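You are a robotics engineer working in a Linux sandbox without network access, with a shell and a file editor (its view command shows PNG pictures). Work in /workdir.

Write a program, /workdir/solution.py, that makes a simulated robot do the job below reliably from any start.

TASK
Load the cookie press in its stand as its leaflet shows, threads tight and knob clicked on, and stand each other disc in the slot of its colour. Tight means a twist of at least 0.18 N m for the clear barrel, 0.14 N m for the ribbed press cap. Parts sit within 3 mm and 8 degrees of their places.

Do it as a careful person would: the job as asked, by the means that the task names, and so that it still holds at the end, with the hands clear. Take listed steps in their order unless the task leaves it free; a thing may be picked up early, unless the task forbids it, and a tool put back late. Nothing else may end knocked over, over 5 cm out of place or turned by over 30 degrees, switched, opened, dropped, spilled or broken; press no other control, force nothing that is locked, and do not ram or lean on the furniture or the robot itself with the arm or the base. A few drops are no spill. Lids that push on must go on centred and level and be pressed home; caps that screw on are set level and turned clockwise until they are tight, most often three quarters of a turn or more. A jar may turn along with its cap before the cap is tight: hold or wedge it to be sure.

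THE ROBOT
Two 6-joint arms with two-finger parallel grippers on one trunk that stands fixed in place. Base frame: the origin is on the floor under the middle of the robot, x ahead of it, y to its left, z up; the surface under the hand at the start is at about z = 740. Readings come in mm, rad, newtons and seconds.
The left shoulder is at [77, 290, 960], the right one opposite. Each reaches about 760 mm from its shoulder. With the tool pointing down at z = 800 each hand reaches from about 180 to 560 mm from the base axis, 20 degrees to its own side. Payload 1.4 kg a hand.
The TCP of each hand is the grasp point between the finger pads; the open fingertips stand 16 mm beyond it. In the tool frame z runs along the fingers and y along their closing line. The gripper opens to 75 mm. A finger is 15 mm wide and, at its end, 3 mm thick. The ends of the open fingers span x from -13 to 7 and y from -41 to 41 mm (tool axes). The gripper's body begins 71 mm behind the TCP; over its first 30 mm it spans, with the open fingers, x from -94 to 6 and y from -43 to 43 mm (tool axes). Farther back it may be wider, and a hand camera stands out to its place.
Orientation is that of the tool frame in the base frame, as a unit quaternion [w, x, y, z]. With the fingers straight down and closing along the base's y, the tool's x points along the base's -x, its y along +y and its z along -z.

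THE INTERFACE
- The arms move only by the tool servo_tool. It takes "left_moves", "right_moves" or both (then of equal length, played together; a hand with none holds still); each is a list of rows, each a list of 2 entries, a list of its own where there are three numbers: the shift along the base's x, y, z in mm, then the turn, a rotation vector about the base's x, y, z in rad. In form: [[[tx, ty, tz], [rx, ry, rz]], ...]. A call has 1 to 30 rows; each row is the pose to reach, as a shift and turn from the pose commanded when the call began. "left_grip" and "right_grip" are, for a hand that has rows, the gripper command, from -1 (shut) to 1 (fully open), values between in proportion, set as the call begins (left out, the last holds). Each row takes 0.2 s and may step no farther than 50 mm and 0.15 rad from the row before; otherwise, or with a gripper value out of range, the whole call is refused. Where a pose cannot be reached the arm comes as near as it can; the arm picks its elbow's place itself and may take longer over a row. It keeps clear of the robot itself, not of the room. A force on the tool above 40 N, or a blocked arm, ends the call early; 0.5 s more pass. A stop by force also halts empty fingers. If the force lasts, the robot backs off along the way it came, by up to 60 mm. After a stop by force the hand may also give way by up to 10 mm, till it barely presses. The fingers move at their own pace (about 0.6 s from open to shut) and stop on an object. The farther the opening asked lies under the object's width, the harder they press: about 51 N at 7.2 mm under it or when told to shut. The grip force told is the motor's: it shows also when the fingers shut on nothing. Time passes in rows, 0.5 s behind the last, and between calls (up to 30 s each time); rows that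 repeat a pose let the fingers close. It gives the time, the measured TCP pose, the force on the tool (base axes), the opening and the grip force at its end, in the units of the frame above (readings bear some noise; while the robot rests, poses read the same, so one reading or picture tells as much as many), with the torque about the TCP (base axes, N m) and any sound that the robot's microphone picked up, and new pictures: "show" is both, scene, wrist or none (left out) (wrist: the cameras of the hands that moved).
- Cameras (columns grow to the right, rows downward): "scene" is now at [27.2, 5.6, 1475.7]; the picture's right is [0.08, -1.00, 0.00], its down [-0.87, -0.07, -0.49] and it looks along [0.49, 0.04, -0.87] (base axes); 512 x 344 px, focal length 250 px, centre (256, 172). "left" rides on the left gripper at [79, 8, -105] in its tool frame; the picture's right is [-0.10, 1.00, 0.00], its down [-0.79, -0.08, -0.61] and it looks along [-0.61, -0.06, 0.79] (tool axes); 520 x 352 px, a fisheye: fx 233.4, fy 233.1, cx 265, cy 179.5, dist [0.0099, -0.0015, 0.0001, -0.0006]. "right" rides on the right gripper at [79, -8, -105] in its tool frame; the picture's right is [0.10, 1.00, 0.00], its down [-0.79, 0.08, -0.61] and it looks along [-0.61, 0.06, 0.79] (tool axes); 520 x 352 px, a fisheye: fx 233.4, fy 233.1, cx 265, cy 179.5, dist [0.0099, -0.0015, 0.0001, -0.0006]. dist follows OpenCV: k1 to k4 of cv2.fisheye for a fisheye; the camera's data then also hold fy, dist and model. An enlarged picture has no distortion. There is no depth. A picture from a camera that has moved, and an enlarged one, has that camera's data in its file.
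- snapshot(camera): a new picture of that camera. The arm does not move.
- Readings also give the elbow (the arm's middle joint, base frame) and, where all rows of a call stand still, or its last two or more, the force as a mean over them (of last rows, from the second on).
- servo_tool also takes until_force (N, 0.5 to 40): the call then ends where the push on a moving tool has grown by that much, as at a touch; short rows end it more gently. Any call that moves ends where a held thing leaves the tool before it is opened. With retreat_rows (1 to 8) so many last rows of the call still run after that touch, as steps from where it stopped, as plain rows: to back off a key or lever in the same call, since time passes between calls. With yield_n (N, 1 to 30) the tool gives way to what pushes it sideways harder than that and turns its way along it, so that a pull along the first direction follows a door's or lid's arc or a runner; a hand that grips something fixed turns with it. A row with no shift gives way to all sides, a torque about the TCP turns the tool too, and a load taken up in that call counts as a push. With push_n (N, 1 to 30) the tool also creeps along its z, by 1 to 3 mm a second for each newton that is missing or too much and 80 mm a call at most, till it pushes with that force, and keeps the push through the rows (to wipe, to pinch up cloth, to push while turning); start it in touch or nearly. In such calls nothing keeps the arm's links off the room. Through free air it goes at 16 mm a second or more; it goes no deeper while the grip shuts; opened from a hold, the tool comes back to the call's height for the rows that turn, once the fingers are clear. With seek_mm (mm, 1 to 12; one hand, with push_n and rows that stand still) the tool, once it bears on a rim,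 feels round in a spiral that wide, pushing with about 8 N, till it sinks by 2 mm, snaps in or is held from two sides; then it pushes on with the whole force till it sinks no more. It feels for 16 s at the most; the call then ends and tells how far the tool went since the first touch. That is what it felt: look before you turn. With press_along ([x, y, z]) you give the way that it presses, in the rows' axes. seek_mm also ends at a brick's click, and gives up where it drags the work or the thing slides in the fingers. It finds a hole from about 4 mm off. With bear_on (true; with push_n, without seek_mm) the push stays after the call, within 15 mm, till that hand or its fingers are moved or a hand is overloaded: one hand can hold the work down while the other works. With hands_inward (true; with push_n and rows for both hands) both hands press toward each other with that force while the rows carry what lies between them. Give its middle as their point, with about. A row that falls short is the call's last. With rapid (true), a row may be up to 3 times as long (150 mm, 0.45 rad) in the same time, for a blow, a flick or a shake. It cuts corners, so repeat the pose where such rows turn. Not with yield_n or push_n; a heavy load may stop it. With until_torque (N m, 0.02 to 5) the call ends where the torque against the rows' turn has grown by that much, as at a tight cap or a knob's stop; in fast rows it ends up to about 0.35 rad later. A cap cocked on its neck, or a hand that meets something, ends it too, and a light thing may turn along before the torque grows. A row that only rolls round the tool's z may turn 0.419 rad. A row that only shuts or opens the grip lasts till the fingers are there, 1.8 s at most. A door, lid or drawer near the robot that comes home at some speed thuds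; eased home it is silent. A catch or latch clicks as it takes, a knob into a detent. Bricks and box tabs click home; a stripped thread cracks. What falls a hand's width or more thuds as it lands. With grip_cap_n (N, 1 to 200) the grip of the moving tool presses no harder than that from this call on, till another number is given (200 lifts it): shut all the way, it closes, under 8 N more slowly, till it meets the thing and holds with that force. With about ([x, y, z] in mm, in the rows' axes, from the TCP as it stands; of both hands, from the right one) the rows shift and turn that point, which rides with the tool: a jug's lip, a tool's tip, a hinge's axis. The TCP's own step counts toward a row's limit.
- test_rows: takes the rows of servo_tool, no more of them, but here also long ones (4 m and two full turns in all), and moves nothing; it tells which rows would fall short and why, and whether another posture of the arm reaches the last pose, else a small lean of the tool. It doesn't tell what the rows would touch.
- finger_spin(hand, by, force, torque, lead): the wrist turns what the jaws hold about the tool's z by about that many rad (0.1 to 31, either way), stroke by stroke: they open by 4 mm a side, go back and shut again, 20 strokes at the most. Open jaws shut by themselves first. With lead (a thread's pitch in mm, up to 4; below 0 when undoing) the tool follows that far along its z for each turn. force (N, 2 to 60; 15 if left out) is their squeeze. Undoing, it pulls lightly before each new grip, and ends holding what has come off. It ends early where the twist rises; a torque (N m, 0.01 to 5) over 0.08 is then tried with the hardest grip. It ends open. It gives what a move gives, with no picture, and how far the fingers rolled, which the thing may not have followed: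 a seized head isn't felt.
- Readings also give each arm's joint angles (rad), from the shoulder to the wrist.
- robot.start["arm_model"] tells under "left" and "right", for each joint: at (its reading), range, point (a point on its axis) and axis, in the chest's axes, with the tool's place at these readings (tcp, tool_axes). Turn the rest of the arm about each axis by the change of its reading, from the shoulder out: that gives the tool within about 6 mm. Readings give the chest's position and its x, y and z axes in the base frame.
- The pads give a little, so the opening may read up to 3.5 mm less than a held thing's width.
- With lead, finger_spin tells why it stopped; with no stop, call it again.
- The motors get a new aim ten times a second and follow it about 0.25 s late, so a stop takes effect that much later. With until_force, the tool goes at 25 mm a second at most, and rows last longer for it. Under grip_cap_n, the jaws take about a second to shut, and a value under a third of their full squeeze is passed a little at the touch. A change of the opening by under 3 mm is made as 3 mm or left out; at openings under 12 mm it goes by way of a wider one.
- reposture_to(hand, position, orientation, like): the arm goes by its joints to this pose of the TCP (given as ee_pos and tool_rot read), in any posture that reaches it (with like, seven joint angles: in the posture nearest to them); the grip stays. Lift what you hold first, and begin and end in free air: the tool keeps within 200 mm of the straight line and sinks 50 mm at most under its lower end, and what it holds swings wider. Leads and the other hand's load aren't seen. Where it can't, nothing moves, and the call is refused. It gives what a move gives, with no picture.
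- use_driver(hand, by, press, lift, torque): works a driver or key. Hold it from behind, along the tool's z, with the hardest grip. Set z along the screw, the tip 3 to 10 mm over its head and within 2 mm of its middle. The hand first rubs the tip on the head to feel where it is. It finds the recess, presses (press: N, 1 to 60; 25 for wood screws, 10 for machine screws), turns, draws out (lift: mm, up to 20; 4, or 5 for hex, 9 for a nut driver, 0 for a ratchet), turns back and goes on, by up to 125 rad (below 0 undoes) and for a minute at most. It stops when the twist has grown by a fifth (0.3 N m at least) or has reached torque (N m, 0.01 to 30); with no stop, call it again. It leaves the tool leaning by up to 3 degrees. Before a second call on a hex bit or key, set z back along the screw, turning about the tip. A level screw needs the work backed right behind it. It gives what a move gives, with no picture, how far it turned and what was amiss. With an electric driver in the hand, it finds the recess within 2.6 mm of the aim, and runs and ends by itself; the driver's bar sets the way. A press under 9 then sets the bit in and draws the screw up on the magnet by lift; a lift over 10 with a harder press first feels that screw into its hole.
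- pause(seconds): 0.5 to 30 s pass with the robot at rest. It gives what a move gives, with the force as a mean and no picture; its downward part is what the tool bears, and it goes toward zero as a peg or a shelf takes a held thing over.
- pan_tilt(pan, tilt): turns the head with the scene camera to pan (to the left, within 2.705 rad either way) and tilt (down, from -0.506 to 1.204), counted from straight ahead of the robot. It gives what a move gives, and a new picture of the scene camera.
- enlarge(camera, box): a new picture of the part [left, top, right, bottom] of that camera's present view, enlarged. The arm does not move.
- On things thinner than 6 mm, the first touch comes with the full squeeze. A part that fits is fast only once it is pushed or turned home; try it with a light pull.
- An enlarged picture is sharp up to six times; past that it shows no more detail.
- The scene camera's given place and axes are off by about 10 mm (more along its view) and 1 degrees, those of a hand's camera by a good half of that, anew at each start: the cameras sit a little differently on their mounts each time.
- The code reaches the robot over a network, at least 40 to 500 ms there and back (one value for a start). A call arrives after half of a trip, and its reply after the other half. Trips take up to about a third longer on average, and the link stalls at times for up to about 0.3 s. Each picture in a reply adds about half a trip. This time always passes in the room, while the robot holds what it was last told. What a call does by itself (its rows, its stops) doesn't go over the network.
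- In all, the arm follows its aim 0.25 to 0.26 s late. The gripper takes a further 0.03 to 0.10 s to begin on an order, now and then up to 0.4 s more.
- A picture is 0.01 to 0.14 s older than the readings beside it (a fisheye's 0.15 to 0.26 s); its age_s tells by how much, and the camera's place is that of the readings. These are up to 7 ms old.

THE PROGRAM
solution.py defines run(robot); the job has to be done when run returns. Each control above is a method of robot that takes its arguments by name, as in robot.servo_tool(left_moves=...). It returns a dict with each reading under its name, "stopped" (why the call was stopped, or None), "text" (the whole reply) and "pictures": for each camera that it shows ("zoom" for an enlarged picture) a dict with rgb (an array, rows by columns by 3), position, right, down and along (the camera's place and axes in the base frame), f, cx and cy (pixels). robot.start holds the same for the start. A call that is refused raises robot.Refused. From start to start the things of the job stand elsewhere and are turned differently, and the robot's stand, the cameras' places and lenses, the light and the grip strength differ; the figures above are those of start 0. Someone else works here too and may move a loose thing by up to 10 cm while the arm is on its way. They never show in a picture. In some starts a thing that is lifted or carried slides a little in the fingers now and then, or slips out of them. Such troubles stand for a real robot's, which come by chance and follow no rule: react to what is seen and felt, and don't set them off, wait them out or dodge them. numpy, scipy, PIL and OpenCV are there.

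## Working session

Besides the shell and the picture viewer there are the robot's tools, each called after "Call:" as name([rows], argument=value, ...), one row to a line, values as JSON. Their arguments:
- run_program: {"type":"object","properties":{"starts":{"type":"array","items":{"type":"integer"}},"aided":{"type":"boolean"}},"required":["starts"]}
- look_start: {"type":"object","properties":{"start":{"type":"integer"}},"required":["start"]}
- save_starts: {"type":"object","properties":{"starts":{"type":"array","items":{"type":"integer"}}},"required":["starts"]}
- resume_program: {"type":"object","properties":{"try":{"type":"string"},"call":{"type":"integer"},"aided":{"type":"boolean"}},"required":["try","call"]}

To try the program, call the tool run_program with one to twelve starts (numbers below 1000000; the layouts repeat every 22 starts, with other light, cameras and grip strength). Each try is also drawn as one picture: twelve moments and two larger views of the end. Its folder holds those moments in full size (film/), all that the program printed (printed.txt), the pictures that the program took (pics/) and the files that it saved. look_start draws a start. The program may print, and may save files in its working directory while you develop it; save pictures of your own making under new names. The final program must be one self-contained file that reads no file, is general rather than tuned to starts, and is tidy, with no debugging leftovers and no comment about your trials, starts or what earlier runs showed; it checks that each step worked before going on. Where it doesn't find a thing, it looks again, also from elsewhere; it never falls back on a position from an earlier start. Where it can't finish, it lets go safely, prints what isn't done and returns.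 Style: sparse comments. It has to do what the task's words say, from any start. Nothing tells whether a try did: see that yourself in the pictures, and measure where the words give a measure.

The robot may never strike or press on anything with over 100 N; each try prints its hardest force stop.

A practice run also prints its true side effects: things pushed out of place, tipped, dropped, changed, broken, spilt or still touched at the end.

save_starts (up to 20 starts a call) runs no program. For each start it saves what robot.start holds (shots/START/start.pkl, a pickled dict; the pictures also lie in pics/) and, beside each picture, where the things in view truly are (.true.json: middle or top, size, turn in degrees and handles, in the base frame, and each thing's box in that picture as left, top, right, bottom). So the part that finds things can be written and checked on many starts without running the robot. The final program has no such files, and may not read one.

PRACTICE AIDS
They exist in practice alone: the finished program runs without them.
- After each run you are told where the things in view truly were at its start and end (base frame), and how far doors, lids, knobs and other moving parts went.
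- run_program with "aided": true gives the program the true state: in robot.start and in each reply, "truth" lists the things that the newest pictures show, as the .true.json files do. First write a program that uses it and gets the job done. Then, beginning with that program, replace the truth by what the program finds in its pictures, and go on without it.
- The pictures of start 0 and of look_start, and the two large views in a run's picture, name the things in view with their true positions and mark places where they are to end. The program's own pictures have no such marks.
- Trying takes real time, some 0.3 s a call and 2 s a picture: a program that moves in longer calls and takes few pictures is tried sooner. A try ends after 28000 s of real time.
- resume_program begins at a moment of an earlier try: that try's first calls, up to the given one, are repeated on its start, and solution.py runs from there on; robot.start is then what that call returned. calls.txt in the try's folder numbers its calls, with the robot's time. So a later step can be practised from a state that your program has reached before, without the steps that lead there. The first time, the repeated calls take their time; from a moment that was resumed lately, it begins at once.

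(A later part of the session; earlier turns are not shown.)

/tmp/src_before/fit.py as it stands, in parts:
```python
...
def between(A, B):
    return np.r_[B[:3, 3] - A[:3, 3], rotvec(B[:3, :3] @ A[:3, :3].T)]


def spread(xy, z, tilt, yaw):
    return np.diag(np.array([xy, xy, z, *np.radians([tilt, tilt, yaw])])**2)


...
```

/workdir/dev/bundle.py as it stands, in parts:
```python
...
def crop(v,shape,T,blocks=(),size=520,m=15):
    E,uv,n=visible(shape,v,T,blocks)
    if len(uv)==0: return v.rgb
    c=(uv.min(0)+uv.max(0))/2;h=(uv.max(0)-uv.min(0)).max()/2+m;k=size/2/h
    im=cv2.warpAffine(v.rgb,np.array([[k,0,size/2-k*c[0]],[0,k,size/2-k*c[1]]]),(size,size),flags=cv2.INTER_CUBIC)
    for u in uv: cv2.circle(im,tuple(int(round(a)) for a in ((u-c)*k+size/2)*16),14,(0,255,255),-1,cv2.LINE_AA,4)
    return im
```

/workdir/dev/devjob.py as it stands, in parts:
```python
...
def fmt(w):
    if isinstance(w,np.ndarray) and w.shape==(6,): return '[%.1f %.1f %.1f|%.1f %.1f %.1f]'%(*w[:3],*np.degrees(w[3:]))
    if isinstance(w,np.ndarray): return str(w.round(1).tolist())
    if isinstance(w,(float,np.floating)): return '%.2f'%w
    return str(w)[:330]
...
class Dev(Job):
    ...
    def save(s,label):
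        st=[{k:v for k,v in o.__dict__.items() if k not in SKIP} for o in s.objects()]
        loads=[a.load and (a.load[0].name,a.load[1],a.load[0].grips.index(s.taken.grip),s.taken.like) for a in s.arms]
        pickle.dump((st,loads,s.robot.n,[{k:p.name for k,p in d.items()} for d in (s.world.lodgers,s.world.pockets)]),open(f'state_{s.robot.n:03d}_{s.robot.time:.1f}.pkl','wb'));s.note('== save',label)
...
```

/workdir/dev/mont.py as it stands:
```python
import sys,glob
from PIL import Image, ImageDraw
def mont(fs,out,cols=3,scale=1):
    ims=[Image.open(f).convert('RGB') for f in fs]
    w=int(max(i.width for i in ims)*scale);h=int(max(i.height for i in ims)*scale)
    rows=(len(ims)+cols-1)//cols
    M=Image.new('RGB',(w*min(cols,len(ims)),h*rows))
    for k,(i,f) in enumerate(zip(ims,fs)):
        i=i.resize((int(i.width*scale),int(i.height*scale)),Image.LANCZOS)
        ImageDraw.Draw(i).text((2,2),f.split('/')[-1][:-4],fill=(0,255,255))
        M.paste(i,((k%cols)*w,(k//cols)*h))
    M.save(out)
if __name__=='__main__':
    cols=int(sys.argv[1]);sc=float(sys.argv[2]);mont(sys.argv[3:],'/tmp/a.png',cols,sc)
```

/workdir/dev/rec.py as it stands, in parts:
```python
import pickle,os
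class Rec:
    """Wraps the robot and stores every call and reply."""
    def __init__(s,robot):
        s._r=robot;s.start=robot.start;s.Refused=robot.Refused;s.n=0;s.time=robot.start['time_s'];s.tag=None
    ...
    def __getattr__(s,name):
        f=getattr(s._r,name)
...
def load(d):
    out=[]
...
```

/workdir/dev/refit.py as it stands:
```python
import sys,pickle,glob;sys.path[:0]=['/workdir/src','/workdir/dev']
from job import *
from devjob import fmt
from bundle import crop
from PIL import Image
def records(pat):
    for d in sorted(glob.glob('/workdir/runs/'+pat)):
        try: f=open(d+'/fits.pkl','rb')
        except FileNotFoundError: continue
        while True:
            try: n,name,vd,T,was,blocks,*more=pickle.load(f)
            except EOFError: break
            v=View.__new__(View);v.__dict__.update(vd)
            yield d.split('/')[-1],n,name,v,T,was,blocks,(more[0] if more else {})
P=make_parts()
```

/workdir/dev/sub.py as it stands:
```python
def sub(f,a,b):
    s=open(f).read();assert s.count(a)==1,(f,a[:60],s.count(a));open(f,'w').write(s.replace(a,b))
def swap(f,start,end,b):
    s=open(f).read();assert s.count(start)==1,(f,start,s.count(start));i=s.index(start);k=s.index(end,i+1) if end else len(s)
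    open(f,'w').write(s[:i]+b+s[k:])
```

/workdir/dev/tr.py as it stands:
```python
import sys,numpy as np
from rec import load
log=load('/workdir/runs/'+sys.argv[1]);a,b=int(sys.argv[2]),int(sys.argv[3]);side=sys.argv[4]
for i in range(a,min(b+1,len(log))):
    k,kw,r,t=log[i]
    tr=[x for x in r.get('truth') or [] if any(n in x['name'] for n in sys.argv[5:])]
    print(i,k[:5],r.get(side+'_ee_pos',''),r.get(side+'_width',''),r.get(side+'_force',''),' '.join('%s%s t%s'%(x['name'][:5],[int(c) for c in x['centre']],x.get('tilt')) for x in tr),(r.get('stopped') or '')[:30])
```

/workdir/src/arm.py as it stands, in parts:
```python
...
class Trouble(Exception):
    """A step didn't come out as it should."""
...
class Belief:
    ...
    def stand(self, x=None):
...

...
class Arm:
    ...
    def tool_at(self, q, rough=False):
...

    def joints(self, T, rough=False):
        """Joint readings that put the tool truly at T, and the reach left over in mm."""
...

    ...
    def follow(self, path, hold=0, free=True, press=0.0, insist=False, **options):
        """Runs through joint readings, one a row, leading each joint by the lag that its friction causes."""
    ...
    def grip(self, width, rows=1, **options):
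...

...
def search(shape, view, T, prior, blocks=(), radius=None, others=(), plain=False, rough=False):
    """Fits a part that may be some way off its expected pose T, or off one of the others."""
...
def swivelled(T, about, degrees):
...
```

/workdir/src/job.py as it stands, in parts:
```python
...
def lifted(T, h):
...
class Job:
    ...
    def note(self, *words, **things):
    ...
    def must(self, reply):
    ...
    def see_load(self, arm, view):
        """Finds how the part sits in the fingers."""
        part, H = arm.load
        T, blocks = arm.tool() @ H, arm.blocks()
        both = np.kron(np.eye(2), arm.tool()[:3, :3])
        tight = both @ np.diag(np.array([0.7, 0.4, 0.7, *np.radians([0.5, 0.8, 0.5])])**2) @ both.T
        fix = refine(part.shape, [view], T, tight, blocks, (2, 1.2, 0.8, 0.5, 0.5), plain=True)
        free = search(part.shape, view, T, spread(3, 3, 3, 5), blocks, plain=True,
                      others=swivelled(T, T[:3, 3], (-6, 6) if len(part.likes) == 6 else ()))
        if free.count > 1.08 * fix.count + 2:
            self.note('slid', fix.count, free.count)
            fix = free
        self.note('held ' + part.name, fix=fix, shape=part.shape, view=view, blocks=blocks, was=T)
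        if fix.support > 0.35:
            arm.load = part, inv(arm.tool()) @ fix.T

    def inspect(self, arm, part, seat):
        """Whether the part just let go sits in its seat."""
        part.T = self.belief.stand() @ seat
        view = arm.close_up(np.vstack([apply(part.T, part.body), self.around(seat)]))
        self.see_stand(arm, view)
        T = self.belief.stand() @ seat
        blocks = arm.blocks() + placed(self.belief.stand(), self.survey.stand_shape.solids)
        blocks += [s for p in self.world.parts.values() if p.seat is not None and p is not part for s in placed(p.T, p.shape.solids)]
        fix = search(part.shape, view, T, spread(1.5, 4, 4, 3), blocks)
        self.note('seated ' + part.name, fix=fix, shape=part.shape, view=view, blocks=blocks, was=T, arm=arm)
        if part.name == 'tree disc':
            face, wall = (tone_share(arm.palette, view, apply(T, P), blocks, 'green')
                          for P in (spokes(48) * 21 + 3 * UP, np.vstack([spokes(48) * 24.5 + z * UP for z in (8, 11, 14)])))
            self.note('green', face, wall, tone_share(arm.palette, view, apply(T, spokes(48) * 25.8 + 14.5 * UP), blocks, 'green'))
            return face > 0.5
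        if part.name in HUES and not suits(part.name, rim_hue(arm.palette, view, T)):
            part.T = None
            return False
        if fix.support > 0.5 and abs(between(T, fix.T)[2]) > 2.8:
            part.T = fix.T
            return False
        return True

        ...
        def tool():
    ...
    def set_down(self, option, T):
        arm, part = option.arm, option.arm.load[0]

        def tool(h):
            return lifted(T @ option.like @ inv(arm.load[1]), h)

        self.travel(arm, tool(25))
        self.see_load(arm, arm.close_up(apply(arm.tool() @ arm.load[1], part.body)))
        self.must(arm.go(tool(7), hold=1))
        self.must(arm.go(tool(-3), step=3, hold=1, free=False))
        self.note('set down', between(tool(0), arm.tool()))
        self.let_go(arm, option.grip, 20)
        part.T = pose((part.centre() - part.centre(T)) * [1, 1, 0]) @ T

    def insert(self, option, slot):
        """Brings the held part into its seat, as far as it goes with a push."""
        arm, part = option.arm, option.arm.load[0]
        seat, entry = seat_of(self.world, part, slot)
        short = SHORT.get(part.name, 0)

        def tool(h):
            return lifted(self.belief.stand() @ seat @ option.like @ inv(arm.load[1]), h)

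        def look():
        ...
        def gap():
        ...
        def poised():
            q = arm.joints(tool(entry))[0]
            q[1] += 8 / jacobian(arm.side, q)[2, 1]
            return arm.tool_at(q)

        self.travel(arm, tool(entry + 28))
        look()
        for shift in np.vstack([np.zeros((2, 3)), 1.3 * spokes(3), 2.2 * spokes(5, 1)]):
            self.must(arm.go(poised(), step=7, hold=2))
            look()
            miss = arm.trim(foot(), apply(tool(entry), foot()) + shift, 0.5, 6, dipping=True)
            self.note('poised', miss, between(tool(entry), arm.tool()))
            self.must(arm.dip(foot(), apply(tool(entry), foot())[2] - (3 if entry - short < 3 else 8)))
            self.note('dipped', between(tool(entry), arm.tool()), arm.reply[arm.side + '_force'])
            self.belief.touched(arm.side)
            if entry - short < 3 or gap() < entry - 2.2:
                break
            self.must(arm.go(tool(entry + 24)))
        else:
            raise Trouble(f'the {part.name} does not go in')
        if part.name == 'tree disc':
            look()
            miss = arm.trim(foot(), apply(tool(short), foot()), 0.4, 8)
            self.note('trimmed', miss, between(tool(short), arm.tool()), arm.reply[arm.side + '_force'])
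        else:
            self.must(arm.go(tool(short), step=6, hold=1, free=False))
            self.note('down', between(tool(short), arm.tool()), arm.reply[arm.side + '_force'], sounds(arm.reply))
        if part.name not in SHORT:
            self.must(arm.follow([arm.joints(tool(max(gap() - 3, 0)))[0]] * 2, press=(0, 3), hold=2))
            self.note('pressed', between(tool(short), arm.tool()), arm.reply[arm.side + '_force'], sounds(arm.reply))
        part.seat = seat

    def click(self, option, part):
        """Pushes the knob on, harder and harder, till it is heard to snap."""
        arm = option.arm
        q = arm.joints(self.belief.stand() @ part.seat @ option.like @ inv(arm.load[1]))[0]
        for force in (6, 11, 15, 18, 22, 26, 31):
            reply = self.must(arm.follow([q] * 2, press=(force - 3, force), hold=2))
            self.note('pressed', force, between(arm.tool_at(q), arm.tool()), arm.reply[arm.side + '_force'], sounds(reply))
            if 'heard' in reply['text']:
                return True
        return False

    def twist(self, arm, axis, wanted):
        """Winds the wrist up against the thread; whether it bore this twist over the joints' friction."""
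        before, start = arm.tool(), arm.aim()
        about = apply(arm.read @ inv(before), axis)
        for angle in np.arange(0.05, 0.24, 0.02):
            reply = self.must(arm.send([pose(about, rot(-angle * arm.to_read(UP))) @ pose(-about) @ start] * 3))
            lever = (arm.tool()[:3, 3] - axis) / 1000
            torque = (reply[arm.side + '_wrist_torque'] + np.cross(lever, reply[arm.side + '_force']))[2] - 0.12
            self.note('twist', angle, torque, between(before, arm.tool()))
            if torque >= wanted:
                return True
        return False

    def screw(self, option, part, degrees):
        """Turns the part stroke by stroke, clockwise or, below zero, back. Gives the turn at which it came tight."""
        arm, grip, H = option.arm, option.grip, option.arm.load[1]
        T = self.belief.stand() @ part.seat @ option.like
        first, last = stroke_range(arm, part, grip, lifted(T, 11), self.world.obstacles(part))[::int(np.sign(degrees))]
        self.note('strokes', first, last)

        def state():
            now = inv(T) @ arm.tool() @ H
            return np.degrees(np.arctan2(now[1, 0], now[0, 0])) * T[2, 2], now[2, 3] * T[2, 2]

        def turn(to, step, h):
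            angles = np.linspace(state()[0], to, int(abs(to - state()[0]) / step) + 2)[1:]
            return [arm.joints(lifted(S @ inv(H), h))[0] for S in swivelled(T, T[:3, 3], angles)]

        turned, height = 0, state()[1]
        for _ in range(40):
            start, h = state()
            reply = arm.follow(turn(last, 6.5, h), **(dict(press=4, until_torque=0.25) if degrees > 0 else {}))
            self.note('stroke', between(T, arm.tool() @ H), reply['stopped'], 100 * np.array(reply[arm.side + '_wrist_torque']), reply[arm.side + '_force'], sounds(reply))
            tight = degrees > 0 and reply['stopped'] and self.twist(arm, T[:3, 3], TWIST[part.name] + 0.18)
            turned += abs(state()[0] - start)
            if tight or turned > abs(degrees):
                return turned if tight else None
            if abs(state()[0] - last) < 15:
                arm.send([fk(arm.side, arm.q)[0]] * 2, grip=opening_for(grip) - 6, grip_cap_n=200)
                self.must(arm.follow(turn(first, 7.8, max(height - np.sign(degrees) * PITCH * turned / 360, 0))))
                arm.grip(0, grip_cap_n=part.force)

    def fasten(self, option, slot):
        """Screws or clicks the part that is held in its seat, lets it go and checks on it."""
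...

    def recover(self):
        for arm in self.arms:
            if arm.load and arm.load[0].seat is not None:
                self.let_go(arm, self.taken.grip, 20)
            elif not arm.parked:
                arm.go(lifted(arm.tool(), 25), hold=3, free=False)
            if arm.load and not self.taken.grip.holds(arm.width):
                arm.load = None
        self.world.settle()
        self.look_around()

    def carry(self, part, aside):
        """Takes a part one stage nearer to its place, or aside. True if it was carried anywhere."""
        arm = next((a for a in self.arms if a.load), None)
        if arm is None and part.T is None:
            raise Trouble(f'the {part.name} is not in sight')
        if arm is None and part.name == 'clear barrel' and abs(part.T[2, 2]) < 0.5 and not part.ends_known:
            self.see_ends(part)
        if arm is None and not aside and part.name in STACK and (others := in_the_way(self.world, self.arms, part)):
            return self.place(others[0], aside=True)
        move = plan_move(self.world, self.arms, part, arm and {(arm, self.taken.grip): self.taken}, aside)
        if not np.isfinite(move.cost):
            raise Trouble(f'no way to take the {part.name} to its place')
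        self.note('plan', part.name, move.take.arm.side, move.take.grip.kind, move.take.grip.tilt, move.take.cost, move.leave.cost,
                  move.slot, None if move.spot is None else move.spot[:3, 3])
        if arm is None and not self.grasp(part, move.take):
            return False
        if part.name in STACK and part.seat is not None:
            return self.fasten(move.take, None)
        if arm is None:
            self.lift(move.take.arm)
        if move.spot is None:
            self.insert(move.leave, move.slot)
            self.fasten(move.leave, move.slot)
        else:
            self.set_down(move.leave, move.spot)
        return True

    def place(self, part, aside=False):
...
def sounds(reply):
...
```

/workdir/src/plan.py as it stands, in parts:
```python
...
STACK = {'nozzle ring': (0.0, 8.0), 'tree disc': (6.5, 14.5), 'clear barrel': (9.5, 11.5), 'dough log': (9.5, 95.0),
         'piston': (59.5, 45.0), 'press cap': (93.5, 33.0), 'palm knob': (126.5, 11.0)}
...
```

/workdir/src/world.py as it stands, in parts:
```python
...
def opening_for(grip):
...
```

```bash
cd /workdir && . dev/env && sed -n '/plan clear/,$p' runs/025_start38/notes.txt | head -40 | cut -c1-190; python3 dev/tr.py 025_start38 88 101 left barrel
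```

```text
 75   126 plan clear barrel left side 62 1.70 0.49 None [460.0, 300.0, 740.0]
 77   135 clear barrel sup 0.67/49 [-0.3 -1.4 -0.0|-0.0 -0.0 -0.3]
 80   141 at grasp [-0.3 -0.5 1.3|0.1 -0.3 -0.3]
 81   142 gripped 45.90 37.80 [-0.2 -0.4 1.3|0.1 -0.3 -0.2]
 84   149 slid 48 63
 84   149 held clear barrel sup 0.43/63 [2.0 -1.0 6.1|-1.7 -2.9 0.1]
 86   153 set down [6.1 -0.5 6.2|-0.0 -2.1 -0.1]
 89   158 == save clear barrel
 89   158 plan clear barrel left above 8 0.04 0.16 None None
 91   162 clear barrel sup 0.55/104 [2.1 0.4 -2.9|0.2 -0.2 -0.0]
 94   168 at grasp [0.9 0.3 1.8|-0.1 0.0 0.1]
 95   169 gripped 45.80 38.10 [1.5 0.3 1.6|-0.0 -0.1 0.0]
 98   174 slid 47 55
 98   174 held clear barrel sup 0.31/55 [-2.3 2.2 -2.4|-1.6 -0.0 0.0]
 98   174 stand sup 0.81/191 [0.6 -0.1 1.7|-0.1 -0.1 -0.0]
100   177 slid 39 53
100   177 held clear barrel sup 0.30/53 [-2.2 3.3 -4.2|-1.0 -0.6 -0.1]
100   177 stand sup 0.84/208 [0.2 0.1 0.5|-0.0 -0.0 -0.0]
106   185 poised 1.58 [3.6 -2.6 19.6|-1.8 -2.5 -0.3]
107   188 dipped [4.2 -3.5 17.6|-1.7 -2.2 -0.3] [-5.9, 4.1, 12.0]
110   191 slid 29 40
110   191 held clear barrel sup 0.24/40 [-0.1 -3.0 3.1|2.1 3.7 -0.1]
110   191 stand sup 0.72/200 [-0.4 0.5 -0.1|0.1 0.1 0.1]
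116   199 poised 1.09 [2.4 -1.4 16.6|-1.2 -1.3 0.0]
117   202 dipped [1.8 -1.1 14.9|-0.7 -0.5 0.0] [-2.1, 1.1, 9.8]
120   205 slid 33 43
120   205 held clear barrel sup 0.26/43 [-0.5 -0.6 2.7|0.1 0.9 -0.0]
120   205 stand sup 0.73/183 [0.9 -0.0 0.6|-0.0 -0.1 0.0]
126   213 poised 0.82 [3.6 -1.6 15.8|-1.6 -2.2 0.2]
127   216 dipped [-0.9 1.6 12.3|-0.5 -0.5 0.2] [-2.5, 1.2, 8.1]
130   219 slid 50 62
130   219 held clear barrel sup 0.35/62 [-5.3 3.1 -2.5|0.6 0.2 0.0]
130   219 stand sup 0.74/164 [-0.7 -0.6 -0.2|-0.0 0.1 -0.1]
136   227 poised 4.83 [-2.9 2.5 10.8|-0.6 -1.2 0.4]
137   230 dipped [-2.7 2.3 9.9|-0.7 -1.0 0.4] [-5.7, 3.0, 13.2]
140   232 held clear barrel sup 0.30/53 [-0.2 0.2 -0.1|0.0 -0.1 0.0]
140   232 stand sup 0.72/165 [1.3 0.6 1.0|0.0 -0.1 0.1]
146   240 poised 1.73 [0.9 -3.5 14.0|-1.6 -2.1 -0.6]
147   243 dipped [-0.8 -2.2 11.5|-0.9 -1.1 -0.6] [-2.7, 2.3, 6.7]
150   246 slid 36 50
88 servo [463.0, 294.4, 817.9] 66.9 [0.2, 0.0, -1.2] clear[473, 295, 787] t0 
89 servo [462.8, 294.1, 883.6] 66.9 [0.4, -0.1, -3.6] clear[473, 295, 787] t0 
90 servo [472.6, 294.9, 878.3] 66.9 [0.7, -0.2, 1.9] clear[473, 295, 787] t0 
91 enlar    clear[473, 295, 787] t0 
92 servo [472.2, 296.0, 859.1] 66.9 [0.7, -1.2, 1.7] clear[473, 295, 787] t0 
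93 servo [472.7, 294.9, 830.7] 66.9 [0.2, 0.4, 2.2] clear[473, 295, 787] t0 
94 servo [472.5, 294.6, 831.2] 66.9 [-0.6, 0.3, -1.1] clear[473, 295, 787] t0 
95 servo [473.0, 295.1, 831.1] 45.8 [-0.4, -0.3, 0.7] clear[473, 295, 788] t0 
96 servo [471.9, 295.5, 878.9] 45.3 [0.4, 0.7, -2.7] clear[473, 294, 814] t1 
97 servo [404.4, 43.0, 901.4] 45.3 [-5.1, 3.6, -2.2] clear[406, 50, 835] t1 
98 enlar    clear[406, 50, 835] t1 
99 servo [406.0, 42.4, 895.7] 45.3 [3.6, -2.1, 4.6] clear[409, 48, 830] t2 
100 enlar    clear[409, 48, 830] t2 
101 servo [406.6, 42.7, 895.6] 45.3 [1.5, -1.4, 4.5] clear[409, 48, 830] t2 
```

```bash
cd /workdir && . dev/env && cat runs/02[45]_*/notes.txt | awk '$3=="held"{for(i=1;i<=NF;i++) if($i=="sup"){split($(i+1),a,"/"); print $4, a[1]}}' | python3 -c "
import sys,collections,numpy as np
d=collections.defaultdict(list)
for l in sys.stdin:
    k,v=l.split();d[k].append(float(v))
for k,v in d.items(): print(k,len(v),np.percentile(v,[0,5,25,50,75]).round(2))"; ls runs/025_start38/fits | head -40 | tr '\n' ' '; python3 dev/mont.py 3 1 runs/025_start38/fits/084_*held* runs/025_start38/fits/098_*held* runs/025_start38/fits/100_*held*
```

```text
nozzle 56 [0.69 0.74 0.86 0.9  0.93]
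tree 66 [0.63 0.71 0.78 0.84 0.87]
clear 84 [0.18 0.22 0.46 0.6  0.66]
dough 41 [0.53 0.61 0.64 0.66 0.72]
piston 42 [0.71 0.73 0.81 0.85 0.89]
press 39 [0.69 0.69 0.76 0.81 0.85]
palm 49 [0.66 0.71 0.79 0.85 0.89]
fish 2 [0.82 0.82 0.82 0.83 0.84]
heart 2 [0.33 0.34 0.38 0.44 0.5 ]
011_1_stand.jpg 013_2_stand.jpg 016_3_stand.jpg 018_4_stand.jpg 021_5_nozzle_ring.jpg 035_6_held_nozzle_ring.jpg 035_7_stand.jpg 037_8_held_nozzle_ring.jpg 037_9_stand.jpg 045_10_stand.jpg 045_11_seated_nozzle_ring.jpg 047_12_tree_disc.jpg 050_13_tree_disc.jpg 055_14_held_tree_disc.jpg 055_15_stand.jpg 057_16_held_tree_disc.jpg 057_17_stand.jpg 064_18_held_tree_disc.jpg 064_19_stand.jpg 071_20_stand.jpg 071_21_seated_tree_disc.jpg 073_22_clear_barrel.jpg 077_23_clear_barrel.jpg 084_24_held_clear_barrel.jpg 091_25_clear_barrel.jpg 098_26_held_clear_barrel.jpg 098_27_stand.jpg 100_28_held_clear_barrel.jpg 100_29_stand.jpg 110_30_held_clear_barrel.jpg 110_31_stand.jpg 120_32_held_clear_barrel.jpg 120_33_stand.jpg 130_34_held_clear_barrel.jpg 130_35_stand.jpg 140_36_held_clear_barrel.jpg 140_37_stand.jpg 150_38_held_clear_barrel.jpg 150_39_stand.jpg 150_40_stand.jpg 
```

View /tmp/a.png

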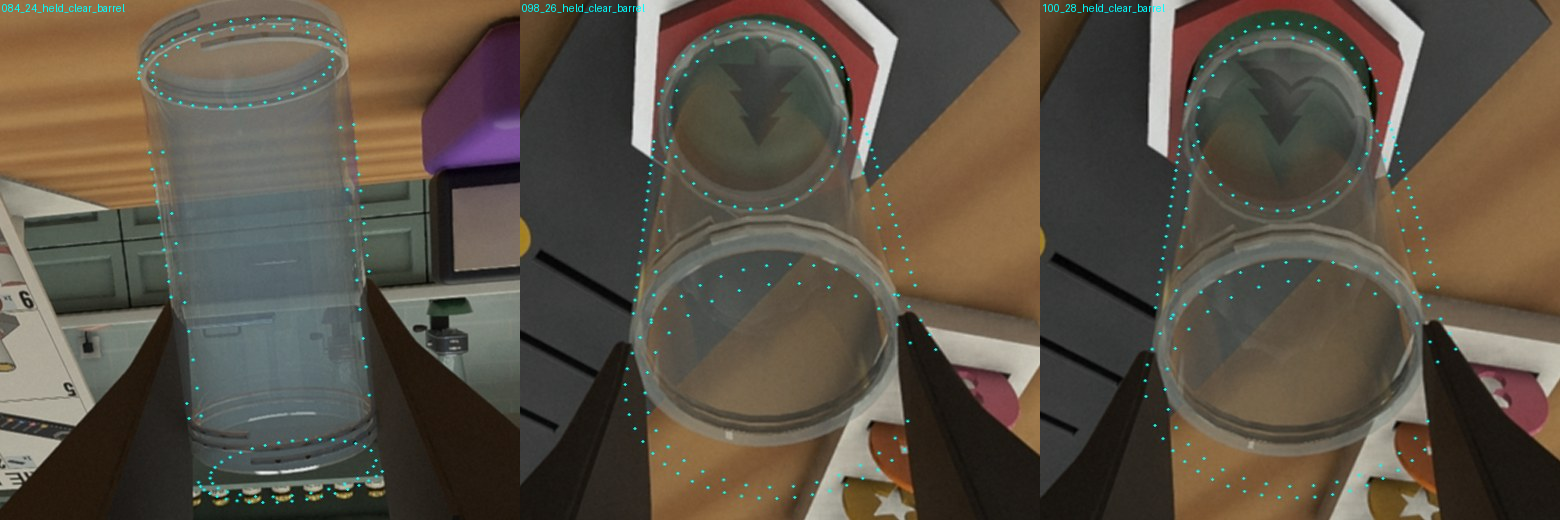

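```bash
cd /workdir && . dev/env && cat > dev/t_load.py <<'EOF'
from refit import *
import time
out=[]
for d,n,name,v,T,was,blocks,more in records(sys.argv[1]):
    if not name.startswith('held'): continue
    p=P[name[5:]]
    if len(sys.argv)>2 and sys.argv[2] not in name: continue
    t=time.time()
    a=search(p.shape,v,was,spread(3,3,3,5),blocks,plain=True,others=swivelled(was,was[:3,3],(-6,6) if len(p.likes)==6 else ()))
    t1=time.time()
    res=[search(p.shape,v,lifted(was,-h),spread(2,4,3,5),blocks,plain=True) for h in (9,18)]
    b=max(res,key=lambda f:f.count)
    t2=time.time()
    if b.count>a.count*1.05 or a.support<0.5:
        print(d,n,name,'%.2f/%d'%(a.support,a.count),fmt(between(was,a.T)),'| %.2f/%d'%(b.support,b.count),fmt(between(was,b.T)),'%.1f %.1f'%(t1-t,t2-t1),flush=True)
EOF
(python3 dev/t_load.py '024_*' > /tmp/l1.txt &  python3 dev/t_load.py '025_*' > /tmp/l2.txt; wait); cat /tmp/l1.txt /tmp/l2.txt
```

```text
024_start0 159 held clear barrel 0.63/110 [0.4 0.4 0.6|0.2 -1.6 -0.0] | 0.73/127 [0.5 0.2 0.4|-0.2 -1.9 0.0] 0.1 0.2
024_start12 102 held clear barrel 0.47/82 [2.1 1.8 -3.9|0.4 -0.7 -0.0] | 0.44/78 [3.0 3.1 -6.7|-0.1 0.3 0.0] 0.1 0.2
024_start14 69 held tree disc 0.63/42 [0.6 0.0 1.3|-0.6 0.3 0.0] | 0.74/48 [0.7 -2.7 -0.5|-1.0 -0.6 -0.0] 0.1 0.1
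024_start20 150 held dough log 0.57/63 [-0.1 0.0 -0.3|0.3 1.5 0.0] | 0.69/75 [-0.3 -0.0 -1.3|-0.8 4.7 -0.0] 0.1 0.2
024_start4 64 held tree disc 0.75/58 [-0.9 -0.2 0.8|0.6 -1.6 0.0] | 0.82/64 [0.3 -0.3 -0.5|-0.5 -0.7 -0.0] 0.1 0.2
024_start4 219 held dough log 0.64/77 [0.0 0.1 0.0|0.1 -0.1 0.0] | 0.70/84 [0.1 -0.0 -0.3|0.0 -0.0 -0.0] 0.1 0.2
024_start4 398 held fish disc 0.84/32 [0.2 2.0 0.0|-0.1 0.0 -0.4] | 1.00/36 [0.4 2.1 -20.3|-0.3 0.0 -0.4] 0.1 0.1
024_start4 400 held fish disc 0.84/32 [0.1 -0.0 -0.2|0.0 -0.0 0.0] | 0.84/36 [1.1 -0.1 -7.0|0.5 -0.1 0.0] 0.1 0.1
024_start5 84 held clear barrel 0.47/70 [-1.0 0.9 -1.1|-0.9 -1.9 0.0] | 0.55/82 [-0.9 0.9 -1.5|-0.2 -1.0 0.0] 0.1 0.2
024_start5 152 held dough log 0.61/68 [0.6 1.1 0.3|-0.0 0.3 -0.0] | 0.66/73 [1.1 1.3 -0.2|-0.1 0.2 -0.0] 0.1 0.2
024_start8 345 held heart disc 0.32/24 [-0.0 -0.4 -0.0|-0.1 -0.0 -1.6] | 0.32/24 [-0.0 -0.5 -0.1|-0.1 -0.0 -1.7] 0.1 0.1
025_start29 93 held clear barrel 0.44/65 [1.5 3.3 0.0|-0.9 -0.3 0.0] | 0.44/67 [1.8 -1.6 -7.3|1.7 -0.8 -0.0] 0.1 0.2
025_start31 86 held clear barrel 0.48/72 [0.8 -1.5 1.2|-1.1 -0.6 -0.0] | 0.49/74 [0.4 -0.4 1.1|0.4 -0.1 -0.0] 0.1 0.2
025_start38 84 held clear barrel 0.43/63 [2.0 -1.0 6.1|-1.7 -2.9 0.1] | 0.48/70 [1.5 -0.4 0.6|-0.1 1.0 -0.0] 0.1 0.2
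025_start38 98 held clear barrel 0.31/55 [-2.3 2.2 -2.4|-1.6 -0.0 0.0] | 0.73/129 [0.6 -2.1 -20.4|-0.8 0.1 0.0] 0.1 0.2
025_start38 100 held clear barrel 0.30/53 [-2.2 3.3 -4.2|-1.0 -0.6 -0.1] | 0.68/119 [1.6 -2.8 -20.3|-1.0 -0.2 -0.0] 0.1 0.2
025_start38 110 held clear barrel 0.24/40 [-0.1 -3.0 3.1|2.1 3.7 -0.1] | 0.25/45 [-1.5 1.3 -17.5|-1.9 -3.9 0.1] 0.1 0.2
025_start38 120 held clear barrel 0.26/43 [-0.5 -0.6 2.7|0.1 0.9 -0.0] | 0.36/64 [-3.5 3.8 -22.3|0.9 -0.7 0.1] 0.1 0.2
025_start38 130 held clear barrel 0.35/62 [-5.3 3.1 -2.5|0.6 0.2 0.0] | 0.48/84 [-0.5 0.5 -19.1|0.2 0.2 -0.0] 0.1 0.2
025_start38 140 held clear barrel 0.31/57 [-4.4 5.6 -6.5|-0.1 0.6 -0.0] | 0.53/95 [3.9 -2.2 -20.4|0.0 0.7 -0.0] 0.1 0.2
025_start38 150 held clear barrel 0.27/50 [-4.0 6.2 -4.8|-0.2 0.7 -0.1] | 0.40/72 [0.1 1.2 -14.9|0.3 1.1 -0.0] 0.1 0.2
025_start38 160 held clear barrel 0.28/52 [-4.7 7.2 -4.6|0.6 0.2 0.0] | 0.40/70 [-0.7 1.2 -15.9|0.5 2.4 -0.1] 0.1 0.2
025_start38 169 held clear barrel 0.23/40 [1.0 1.3 2.4|1.5 2.4 -0.0] | 0.24/44 [-1.0 0.7 -12.9|-4.1 -2.5 -0.2] 0.1 0.2
025_start38 179 held clear barrel 0.20/34 [2.8 -1.9 0.6|2.4 2.1 0.1] | 0.24/43 [-0.1 -0.2 -20.6|-0.5 2.0 -0.2] 0.1 0.2
025_start38 189 held clear barrel 0.18/33 [0.2 1.0 2.3|0.7 0.5 0.0] | 0.21/37 [-0.3 0.5 -19.7|-1.5 0.2 -0.2] 0.1 0.2
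025_start38 204 held clear barrel 0.24/43 [0.9 1.7 -2.3|0.1 -0.8 -0.0] | 0.17/32 [-1.8 0.9 -13.0|-3.4 -2.7 0.0] 0.1 0.2
025_start38 206 held clear barrel 0.22/39 [-0.9 1.8 -0.5|-0.3 0.1 -0.0] | 0.20/37 [-0.5 0.2 -23.2|-4.0 -2.0 -0.3] 0.1 0.2
025_start38 216 held clear barrel 0.18/33 [-0.2 1.2 0.8|0.2 0.5 -0.0] | 0.21/39 [-0.2 1.1 -25.4|-3.0 -3.5 -0.0] 0.1 0.2
025_start38 226 held clear barrel 0.23/41 [-0.4 1.8 1.4|-0.3 -0.5 0.0] | 0.18/32 [0.6 -0.6 -3.9|1.5 3.1 -0.2] 0.1 0.2
025_start38 236 held clear barrel 0.21/39 [-3.5 3.6 0.0|-1.1 -2.3 -0.0] | 0.15/28 [-0.9 2.1 -22.1|-4.5 -3.7 -0.0] 0.1 0.2
025_start38 306 held clear barrel 0.39/57 [-0.3 -0.6 4.9|-0.6 0.9 0.0] | 0.34/51 [-0.2 -0.6 2.4|-0.4 0.1 0.0] 0.1 0.2
025_start39 183 held clear barrel 0.49/74 [1.1 0.9 -1.4|0.8 -0.2 -0.0] | 0.50/75 [0.8 0.8 -1.4|0.8 0.3 -0.0] 0.1 0.2
025_start40 286 held palm knob 0.76/58 [0.2 -0.0 -0.2|-0.4 -0.2 -0.0] | 0.80/61 [0.4 0.1 -0.3|-0.5 -0.3 -0.0] 0.1 0.1
025_start41 171 held clear barrel 0.45/66 [0.0 -0.8 2.4|1.1 0.9 0.0] | 0.45/66 [-0.3 -0.2 1.8|0.7 0.6 -0.0] 0.1 0.2
```

```bash
cd /workdir && . dev/env && cat dev/sol_drop.py dev/sv4.py dev/truth.py; python3 - <<'EOF'
from rec import load
import glob,collections,re
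c=collections.Counter()
for d in sorted(glob.glob('/workdir/runs/02[456]_*')):
    for k,kw,r,t in load(d):
        for l in r.get('text','').split('\n'):
            if 'heard' in l: c[l]+=1
print(c)
EOF
```

```text
import sys;sys.path[:0]=['/workdir/dev']
from devjob import *
def run(robot):
    j,resumed=make(robot);rng=np.random.default_rng(int(os.getcwd().split('start')[-1]))
    j.start();W=j.world;calm=rng.random()<0.5
    for name in ['piston','palm knob','dough log','nozzle ring','press cap','tree disc','heart disc','fish disc']:
        try:
            p=W.parts[name]
            o=min(options_at(j.arms,p,p.T,W.obstacles(p),p.grips).values(),key=lambda o:o.cost+(0 if calm else -abs(o.grip.tilt)/12))
            if not j.grasp(p,o) and not j.grasp(p,o): continue
            a=o.arm;j.lift(a)
            spot=free_spots(W,j.arms,p,40)[-1 if a.side=='right' else -2]
            if rng.random()<0.3: spot=apply(W.belief.stand(),(rng.uniform(-30,110),rng.uniform(-40,40),22))
            d=spot-SH[a.side];yaw=np.degrees(np.arctan2(d[1],d[0]))
            for tilt in ([o.grip.tilt] if calm else [-55,-45,-30,0]):
                T=pose(spot+(p.height+rng.uniform(50,110))*UP,hand(yaw,tilt))
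                if np.isfinite(pose_cost(a,T,75,W.obstacles(p),5)): break
            j.travel(a,T)
            a.go(pose(rng.normal(0,30,3)*[1,1,0])@T,step=30)
            a.go(T,step=25,grip=75,grip_cap_n=200,hold=3);a.load=None
            j.note('dropped',name,o.grip.tilt,tilt,T[:3,3])
            x=[x for x in j.robot.snapshot(camera='scene')['truth'] if name.split()[-1] in x['name'].split()[-1] and name.split()[0] in x['name']]
            if x: W.fixtures[name]=shell(35,0,40)+[*x[0]['centre'][:2],TABLE]
        except Exception as e:
            j.note('TROUBLE',repr(e))
            for a in j.arms:
                if a.load: a.grip(75,grip_cap_n=200);a.load=None
    for a in j.arms: j.park(a)
    j.survey.shoot();v=View(j.survey.pictures[0])
    for x in j.robot.snapshot(camera='scene')['truth']:
        if x['name'].split()[-1] in('piston','knob','log','ring','cap','disc'):
            c=np.clip(v.px(np.array(x['centre'],float)),40,[v.w-40,v.h-40]);j.robot.tag=x['name']
            j.robot.enlarge(camera='scene',box=np.r_[c-36,c+36].round().tolist())
    for n in list(W.fixtures):
        if n in W.parts: del W.fixtures[n]
    j.save('end')
import sys;sys.path[:0]=['/workdir/src','/workdir/dev']
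from job import *
from rec import load
import glob
def surveys(pat,first=True):
    for d in sorted(glob.glob('/workdir/runs/'+pat)):
        log=load(d)
        for i,(k,kw,r,t) in enumerate(log):
            if k=='pan_tilt' and i+2<len(log) and log[i+2][0]=='enlarge':
                class R: start=log[0][2]
                j=Job(R);j.survey.pictures=[r['pictures']['scene']]+[log[i+a][2]['pictures']['zoom'] for a in (1,2)]
                tr={x['name']:x for a in (0,1,2) for x in log[i+a][2].get('truth') or []}
                yield d.split('/')[-1],i,j,tr
                if first: break
import json,numpy as np,os,glob
from rec import load
from kin import *
def truth(s):
    s%=22;f=f'/workdir/dev/truth_{s}.json'
    if os.path.exists(f): return json.load(open(f))
    seen={}
    for d in glob.glob(f'/workdir/runs/0[01][089]_start{s}'):
        for n,kw,r,t in load(d):
            for x in r.get('truth') or []: seen.setdefault(x['name'],x)
    for c in ['scene','left','right']:
        for x in json.load(open(f'/workdir/shots/{s}/pics/000_{c}.true.json'))['things']: seen[x['name']]=x
    json.dump(seen,open(f,'w'));return seen
def tpose(t,h):
    R=rz(np.radians(t['yaw']))@rx(np.radians(t['tilt']));return pose(np.array(t['centre'])-R[:,2]*h/2,R)
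TN={'dough log':'chilled dough log','piston':'press piston','press cap':'ribbed press cap','palm knob':'black palm knob','stand':'slate press stand','holder':'white disc holder'}
Counter({'heard: snap': 19, 'heard: thud': 6})
```

```bash
cd /workdir && . dev/env && cp -r src /tmp/src_026 && python3 - <<'EOF'
from sub import *
J='src/job.py'
swap(J,"        free = search(part.shape, view, T, spread(3, 3, 3, 5), blocks, plain=True,","        self.note('held ' + part.name","""        for drop, margin in ((0, 1.08), (9, 1.2), (18, 1.2)):
            S = lifted(T, -drop)
            free = search(part.shape, view, S, spread(3, 3, 3, 5), blocks, plain=True,
                          others=swivelled(S, S[:3, 3], (-6, 6) if len(part.likes) == 6 else ()))
            if free.count > margin * fix.count + 2:
                self.note('slid', drop, fix.count, free.count)
                fix = free
""")
sub(J,"""        self.must(arm.go(tool(-3), step=3, hold=1, free=False))
        self.note('set down'""","""        if between(tool(7), arm.tool())[2] < 5:
            self.must(arm.go(tool(-3), step=3, hold=1, free=False))
        self.note('set down'""")
sub(J,'''"""Brings the held part into its seat, as far as it goes with a push."""''','''"""Brings the held part into its seat, as far as it goes with a push. False if it doesn't go in."""''')
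sub(J,"""            self.must(arm.go(poised(), step=7, hold=2))
            look()
""","""            self.must(arm.go(poised(), step=7, hold=2))
            if gap() > entry + 16:
                return False
            look()
""")
sub(J,"""        else:
            raise Trouble(f'the {part.name} does not go in')
""","""        else:
            return False
""")
sub(J,"""        part.seat = seat

    def click""","""        part.seat = seat
        return True

    def click""")
swap(J,"    def click(","    def twist(",'''    def click(self, option, part):
        """Pushes the knob on, harder and harder, till it is heard to snap or bears more than a loose one could."""
        arm = option.arm
        q = arm.joints(self.belief.stand() @ part.seat @ option.like @ inv(arm.load[1]))[0]
        for force in (6, 11, 15, 18, 22, 26, 31):
            reply = arm.follow([q] * 2, press=(force - 3, force), hold=2)
            self.note('pressed', force, between(arm.tool_at(q), arm.tool()), arm.reply[arm.side + '_force'], sounds(reply), reply['stopped'])
            if 'snap' in reply['text']:
                return True
        return reply[arm.side + '_force'][2] > 27

''')
sub(J,"""grip=opening_for(grip) - 6, grip_cap_n=200)
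""","""grip=opening_for(grip) - 6, grip_cap_n=200)
                H = inv(grip.G)
                arm.load = part, H
""")
sub(J,"""        if move.spot is None:
            self.insert(move.leave, move.slot)
            self.fasten(move.leave, move.slot)
        else:
            self.set_down(move.leave, move.spot)
        return True
""","""        if move.spot is not None:
            self.set_down(move.leave, move.spot)
        elif self.insert(move.leave, move.slot):
            self.fasten(move.leave, move.slot)
        else:
            self.back_off(move.leave.arm)
            if part.name in STACK:
                self.carry(part, aside=True)
            raise Trouble(f'the {part.name} does not go in')
        return True
""")
sub(J,"""    def recover(self):
""","""    def back_off(self, arm):
        arm.go(lifted(arm.tool(), 25), hold=3, free=False)

    def recover(self):
""")
sub(J,"""                arm.go(lifted(arm.tool(), 25), hold=3, free=False)
            if arm.load and not""","""                self.back_off(arm)
            if arm.load and not""")
EOF
grep -n "first, last\|height" src/job.py | head -20
```

```text
122:            lean = 5.0 if part.name == 'dough log' else max(part.height / 60, 0.3)
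371:        first, last = stroke_range(arm, part, grip, lifted(T, 11), self.world.obstacles(part))[::int(np.sign(degrees))]
372:        self.note('strokes', first, last)
382:        turned, height = 0, state()[1]
395:                self.must(arm.follow(turn(first, 7.8, max(height - np.sign(degrees) * PITCH * turned / 360, 0))))
```

```bash
cd /workdir && . dev/env && cat > dev/t_zooms.py <<'EOF'
from rec import load
import glob,numpy as np
from PIL import Image,ImageDraw
ims=[]
for d in sorted(glob.glob('/workdir/runs/026_*')):
    row=[]
    for i,(k,kw,r,t) in enumerate(load(d)):
        if t and k=='enlarge':
            x=[x for x in r['truth'] if x['name']==t]
            if not x: continue
            x=x[0]
            std=x.get('tilt',0)<3 and x['centre'][2]<{'pr':780,'bl':756,'ch':770,'no':752}.get(t[:2],743) or (t.split()[0] in('star','shell','heart','fish') and abs(x['centre'][2]-769)<2 and x['tilt']>80) or (t[:4]=='tree' and abs(x['centre'][2]-759)<2)
            if not std:
                row.append('%s z%d t%d'%(t.split()[-2 if t.endswith('disc') or t.endswith('log') else -1],x['centre'][2],x['tilt']))
                im=Image.fromarray(np.asarray(r['pictures']['zoom']['rgb']));s=im.size[0];im=im.crop((s//6,s//6,s-s//6,s-s//6)).resize((170,170));ImageDraw.Draw(im).text((2,2),d.split('t')[-1]+' '+row[-1],fill=(0,255,255));ims.append(im)
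    print(d.split('/')[-1],row)
W=9;M=Image.new('RGB',(170*W,170*((len(ims)+W-1)//W)))
for i,im in enumerate(ims): M.paste(im,(170*(i%W),170*(i//W)))
M.save('/tmp/a.png');print(len(ims),s)
EOF
python3 dev/t_zooms.py
```

```text
026_start44 ['piston z752 t103', 'heart z741 t180', 'fish z767 t90', 'cap z748 t0']
026_start47 ['ring z750 t180', 'tree z744 t8', 'dough z759 t90', 'heart z741 t180', 'fish z763 t180', 'cap z748 t180']
026_start52 ['ring z772 t0', 'dough z759 t90', 'piston z752 t103', 'heart z741 t180', 'cap z748 t0', 'knob z754 t180']
026_start54 ['piston z752 t103', 'fish z763 t180', 'cap z748 t0']
026_start59 ['ring z772 t0', 'tree z763 t0', 'dough z759 t90', 'piston z754 t99', 'cap z748 t0', 'knob z754 t180']
026_start64 ['dough z768 t11', 'piston z752 t103', 'heart z764 t90', 'cap z748 t180', 'knob z776 t180']
30 512
```

View /tmp/a.png

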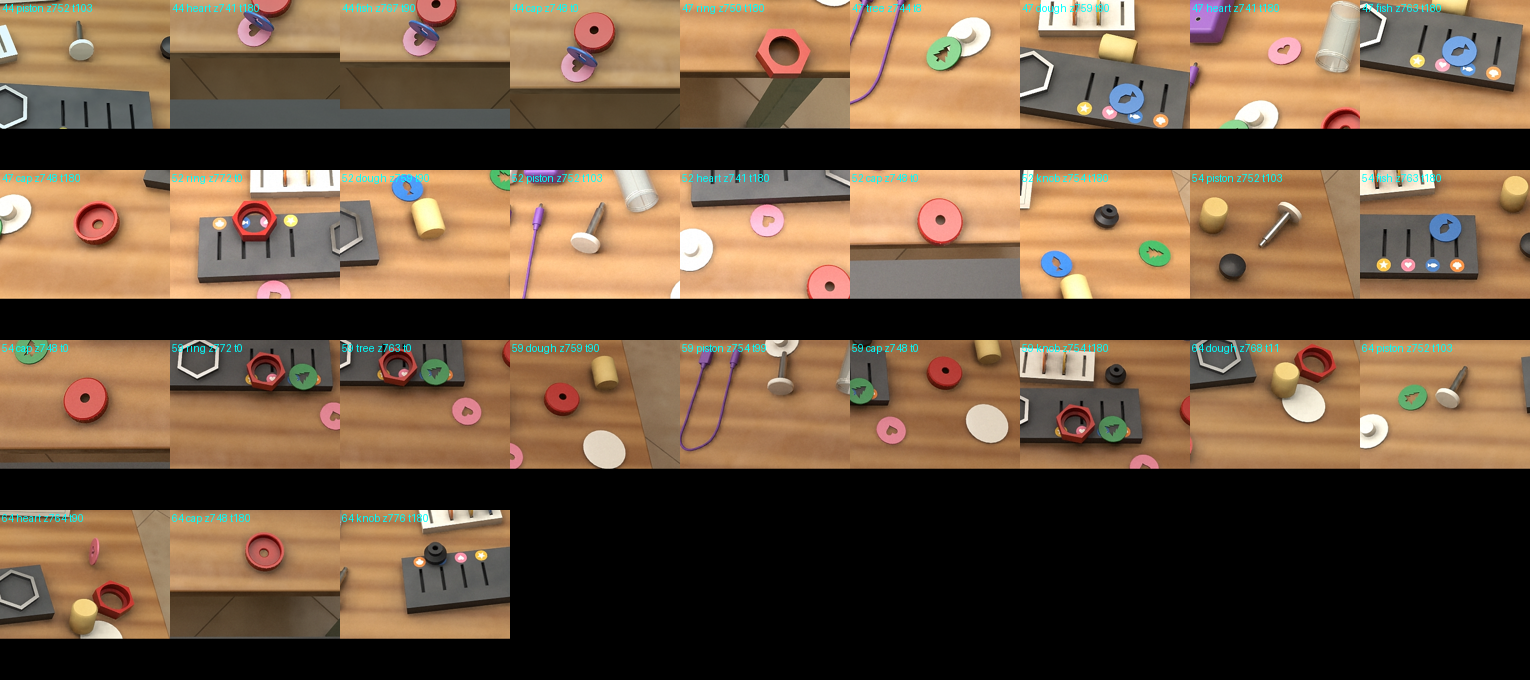

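```bash
cd /workdir && . dev/env && cat runs/02[45]_*/notes.txt | python3 -c "
import sys,collections,numpy as np,re
d=collections.defaultdict(list)
for l in sys.stdin:
    m=re.search(r'seated (.*) sup ([\d.]+)/(\d+) \[(\S+) (\S+) (\S+)\|(\S+) (\S+)',l)
    if m: d[m[1]].append([float(m[i]) for i in range(2,9)])
for k,v in d.items():
    v=np.array(v);print(k,len(v),'sup',np.percentile(v[:,0],[0,10,50]).round(2),'n',np.percentile(v[:,1],[0,50]),'dz',np.percentile(v[:,4],[0,10,50,90,100]).round(1),'xy',np.hypot(v[:,2],v[:,3]).max().round(1),'tilt',np.hypot(v[:,5],v[:,6]).max().round(1))
"; grep -h green runs/02[45]_*/notes.txt | awk '{print $4,$5,$6}' | sort | head -30 | tr '\n' ';'; python3 dev/mont.py 4 0.6 runs/025_start{24,28}/fits/*seated_{dough,tree,piston,clear}*
```

```text
nozzle ring 22 sup [0.83 0.84 0.9 ] n [ 96. 111.] dz [-1.1 -0.8 -0.6 -0.3 -0.1] xy 1.2 tilt 0.8
tree disc 22 sup [0.54 0.63 0.68] n [33.  42.5] dz [-1.4 -0.8 -0.2  0.6 13.3] xy 1.3 tilt 2.4
star disc 22 sup [0.61 0.69 0.8 ] n [23. 31.] dz [-3.  -1.9 -0.7  0.2  0.7] xy 0.8 tilt 0.8
fish disc 21 sup [0.53 0.57 0.72] n [28. 35.] dz [-1.8 -1.2 -0.5  0.7  1.7] xy 1.1 tilt 1.2
shell disc 24 sup [0.49 0.63 0.81] n [26. 32.] dz [-2.4 -1.6 -0.2  0.6  0.7] xy 0.8 tilt 1.0
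clear barrel 20 sup [0.53 0.6  0.66] n [85. 98.] dz [-1.2 -1.  -0.6  0.   0.6] xy 1.3 tilt 1.4
dough log 19 sup [0.29 0.38 0.48] n [42. 70.] dz [-1.4 -0.7  0.3  0.8  0.8] xy 1.9 tilt 4.6
piston 19 sup [0.64 0.66 0.7 ] n [89. 97.] dz [-1.5 -0.9  0.   0.6  1.6] xy 1.5 tilt 1.2
press cap 19 sup [0.66 0.75 0.83] n [ 82. 102.] dz [-1.1 -1.  -0.7 -0.5 -0.3] xy 0.8 tilt 0.8
palm knob 18 sup [0.76 0.76 0.84] n [67.  75.5] dz [-0.5  0.3  0.8  1.2  1.4] xy 2.0 tilt 0.5
heart disc 24 sup [0.55 0.64 0.9 ] n [17. 31.] dz [-1.3 -1.1 -0.6  0.6  1. ] xy 1.3 tilt 3.1
0.73 0.00 0.00;0.81 0.00 0.00;0.82 0.00 0.00;0.82 0.00 0.00;0.82 0.00 0.00;0.83 0.00 0.00;0.84 0.00 0.00;0.84 0.00 0.00;0.84 0.00 0.00;0.86 0.00 0.00;0.87 0.00 0.00;0.87 0.00 0.00;0.87 0.00 0.00;0.88 0.00 0.00;0.88 0.00 0.00;0.88 0.00 0.00;0.88 0.00 0.00;0.90 0.00 0.00;0.91 0.00 0.00;0.93 0.00 0.00;0.95 0.00 0.00;1.00 0.00 0.00;
```

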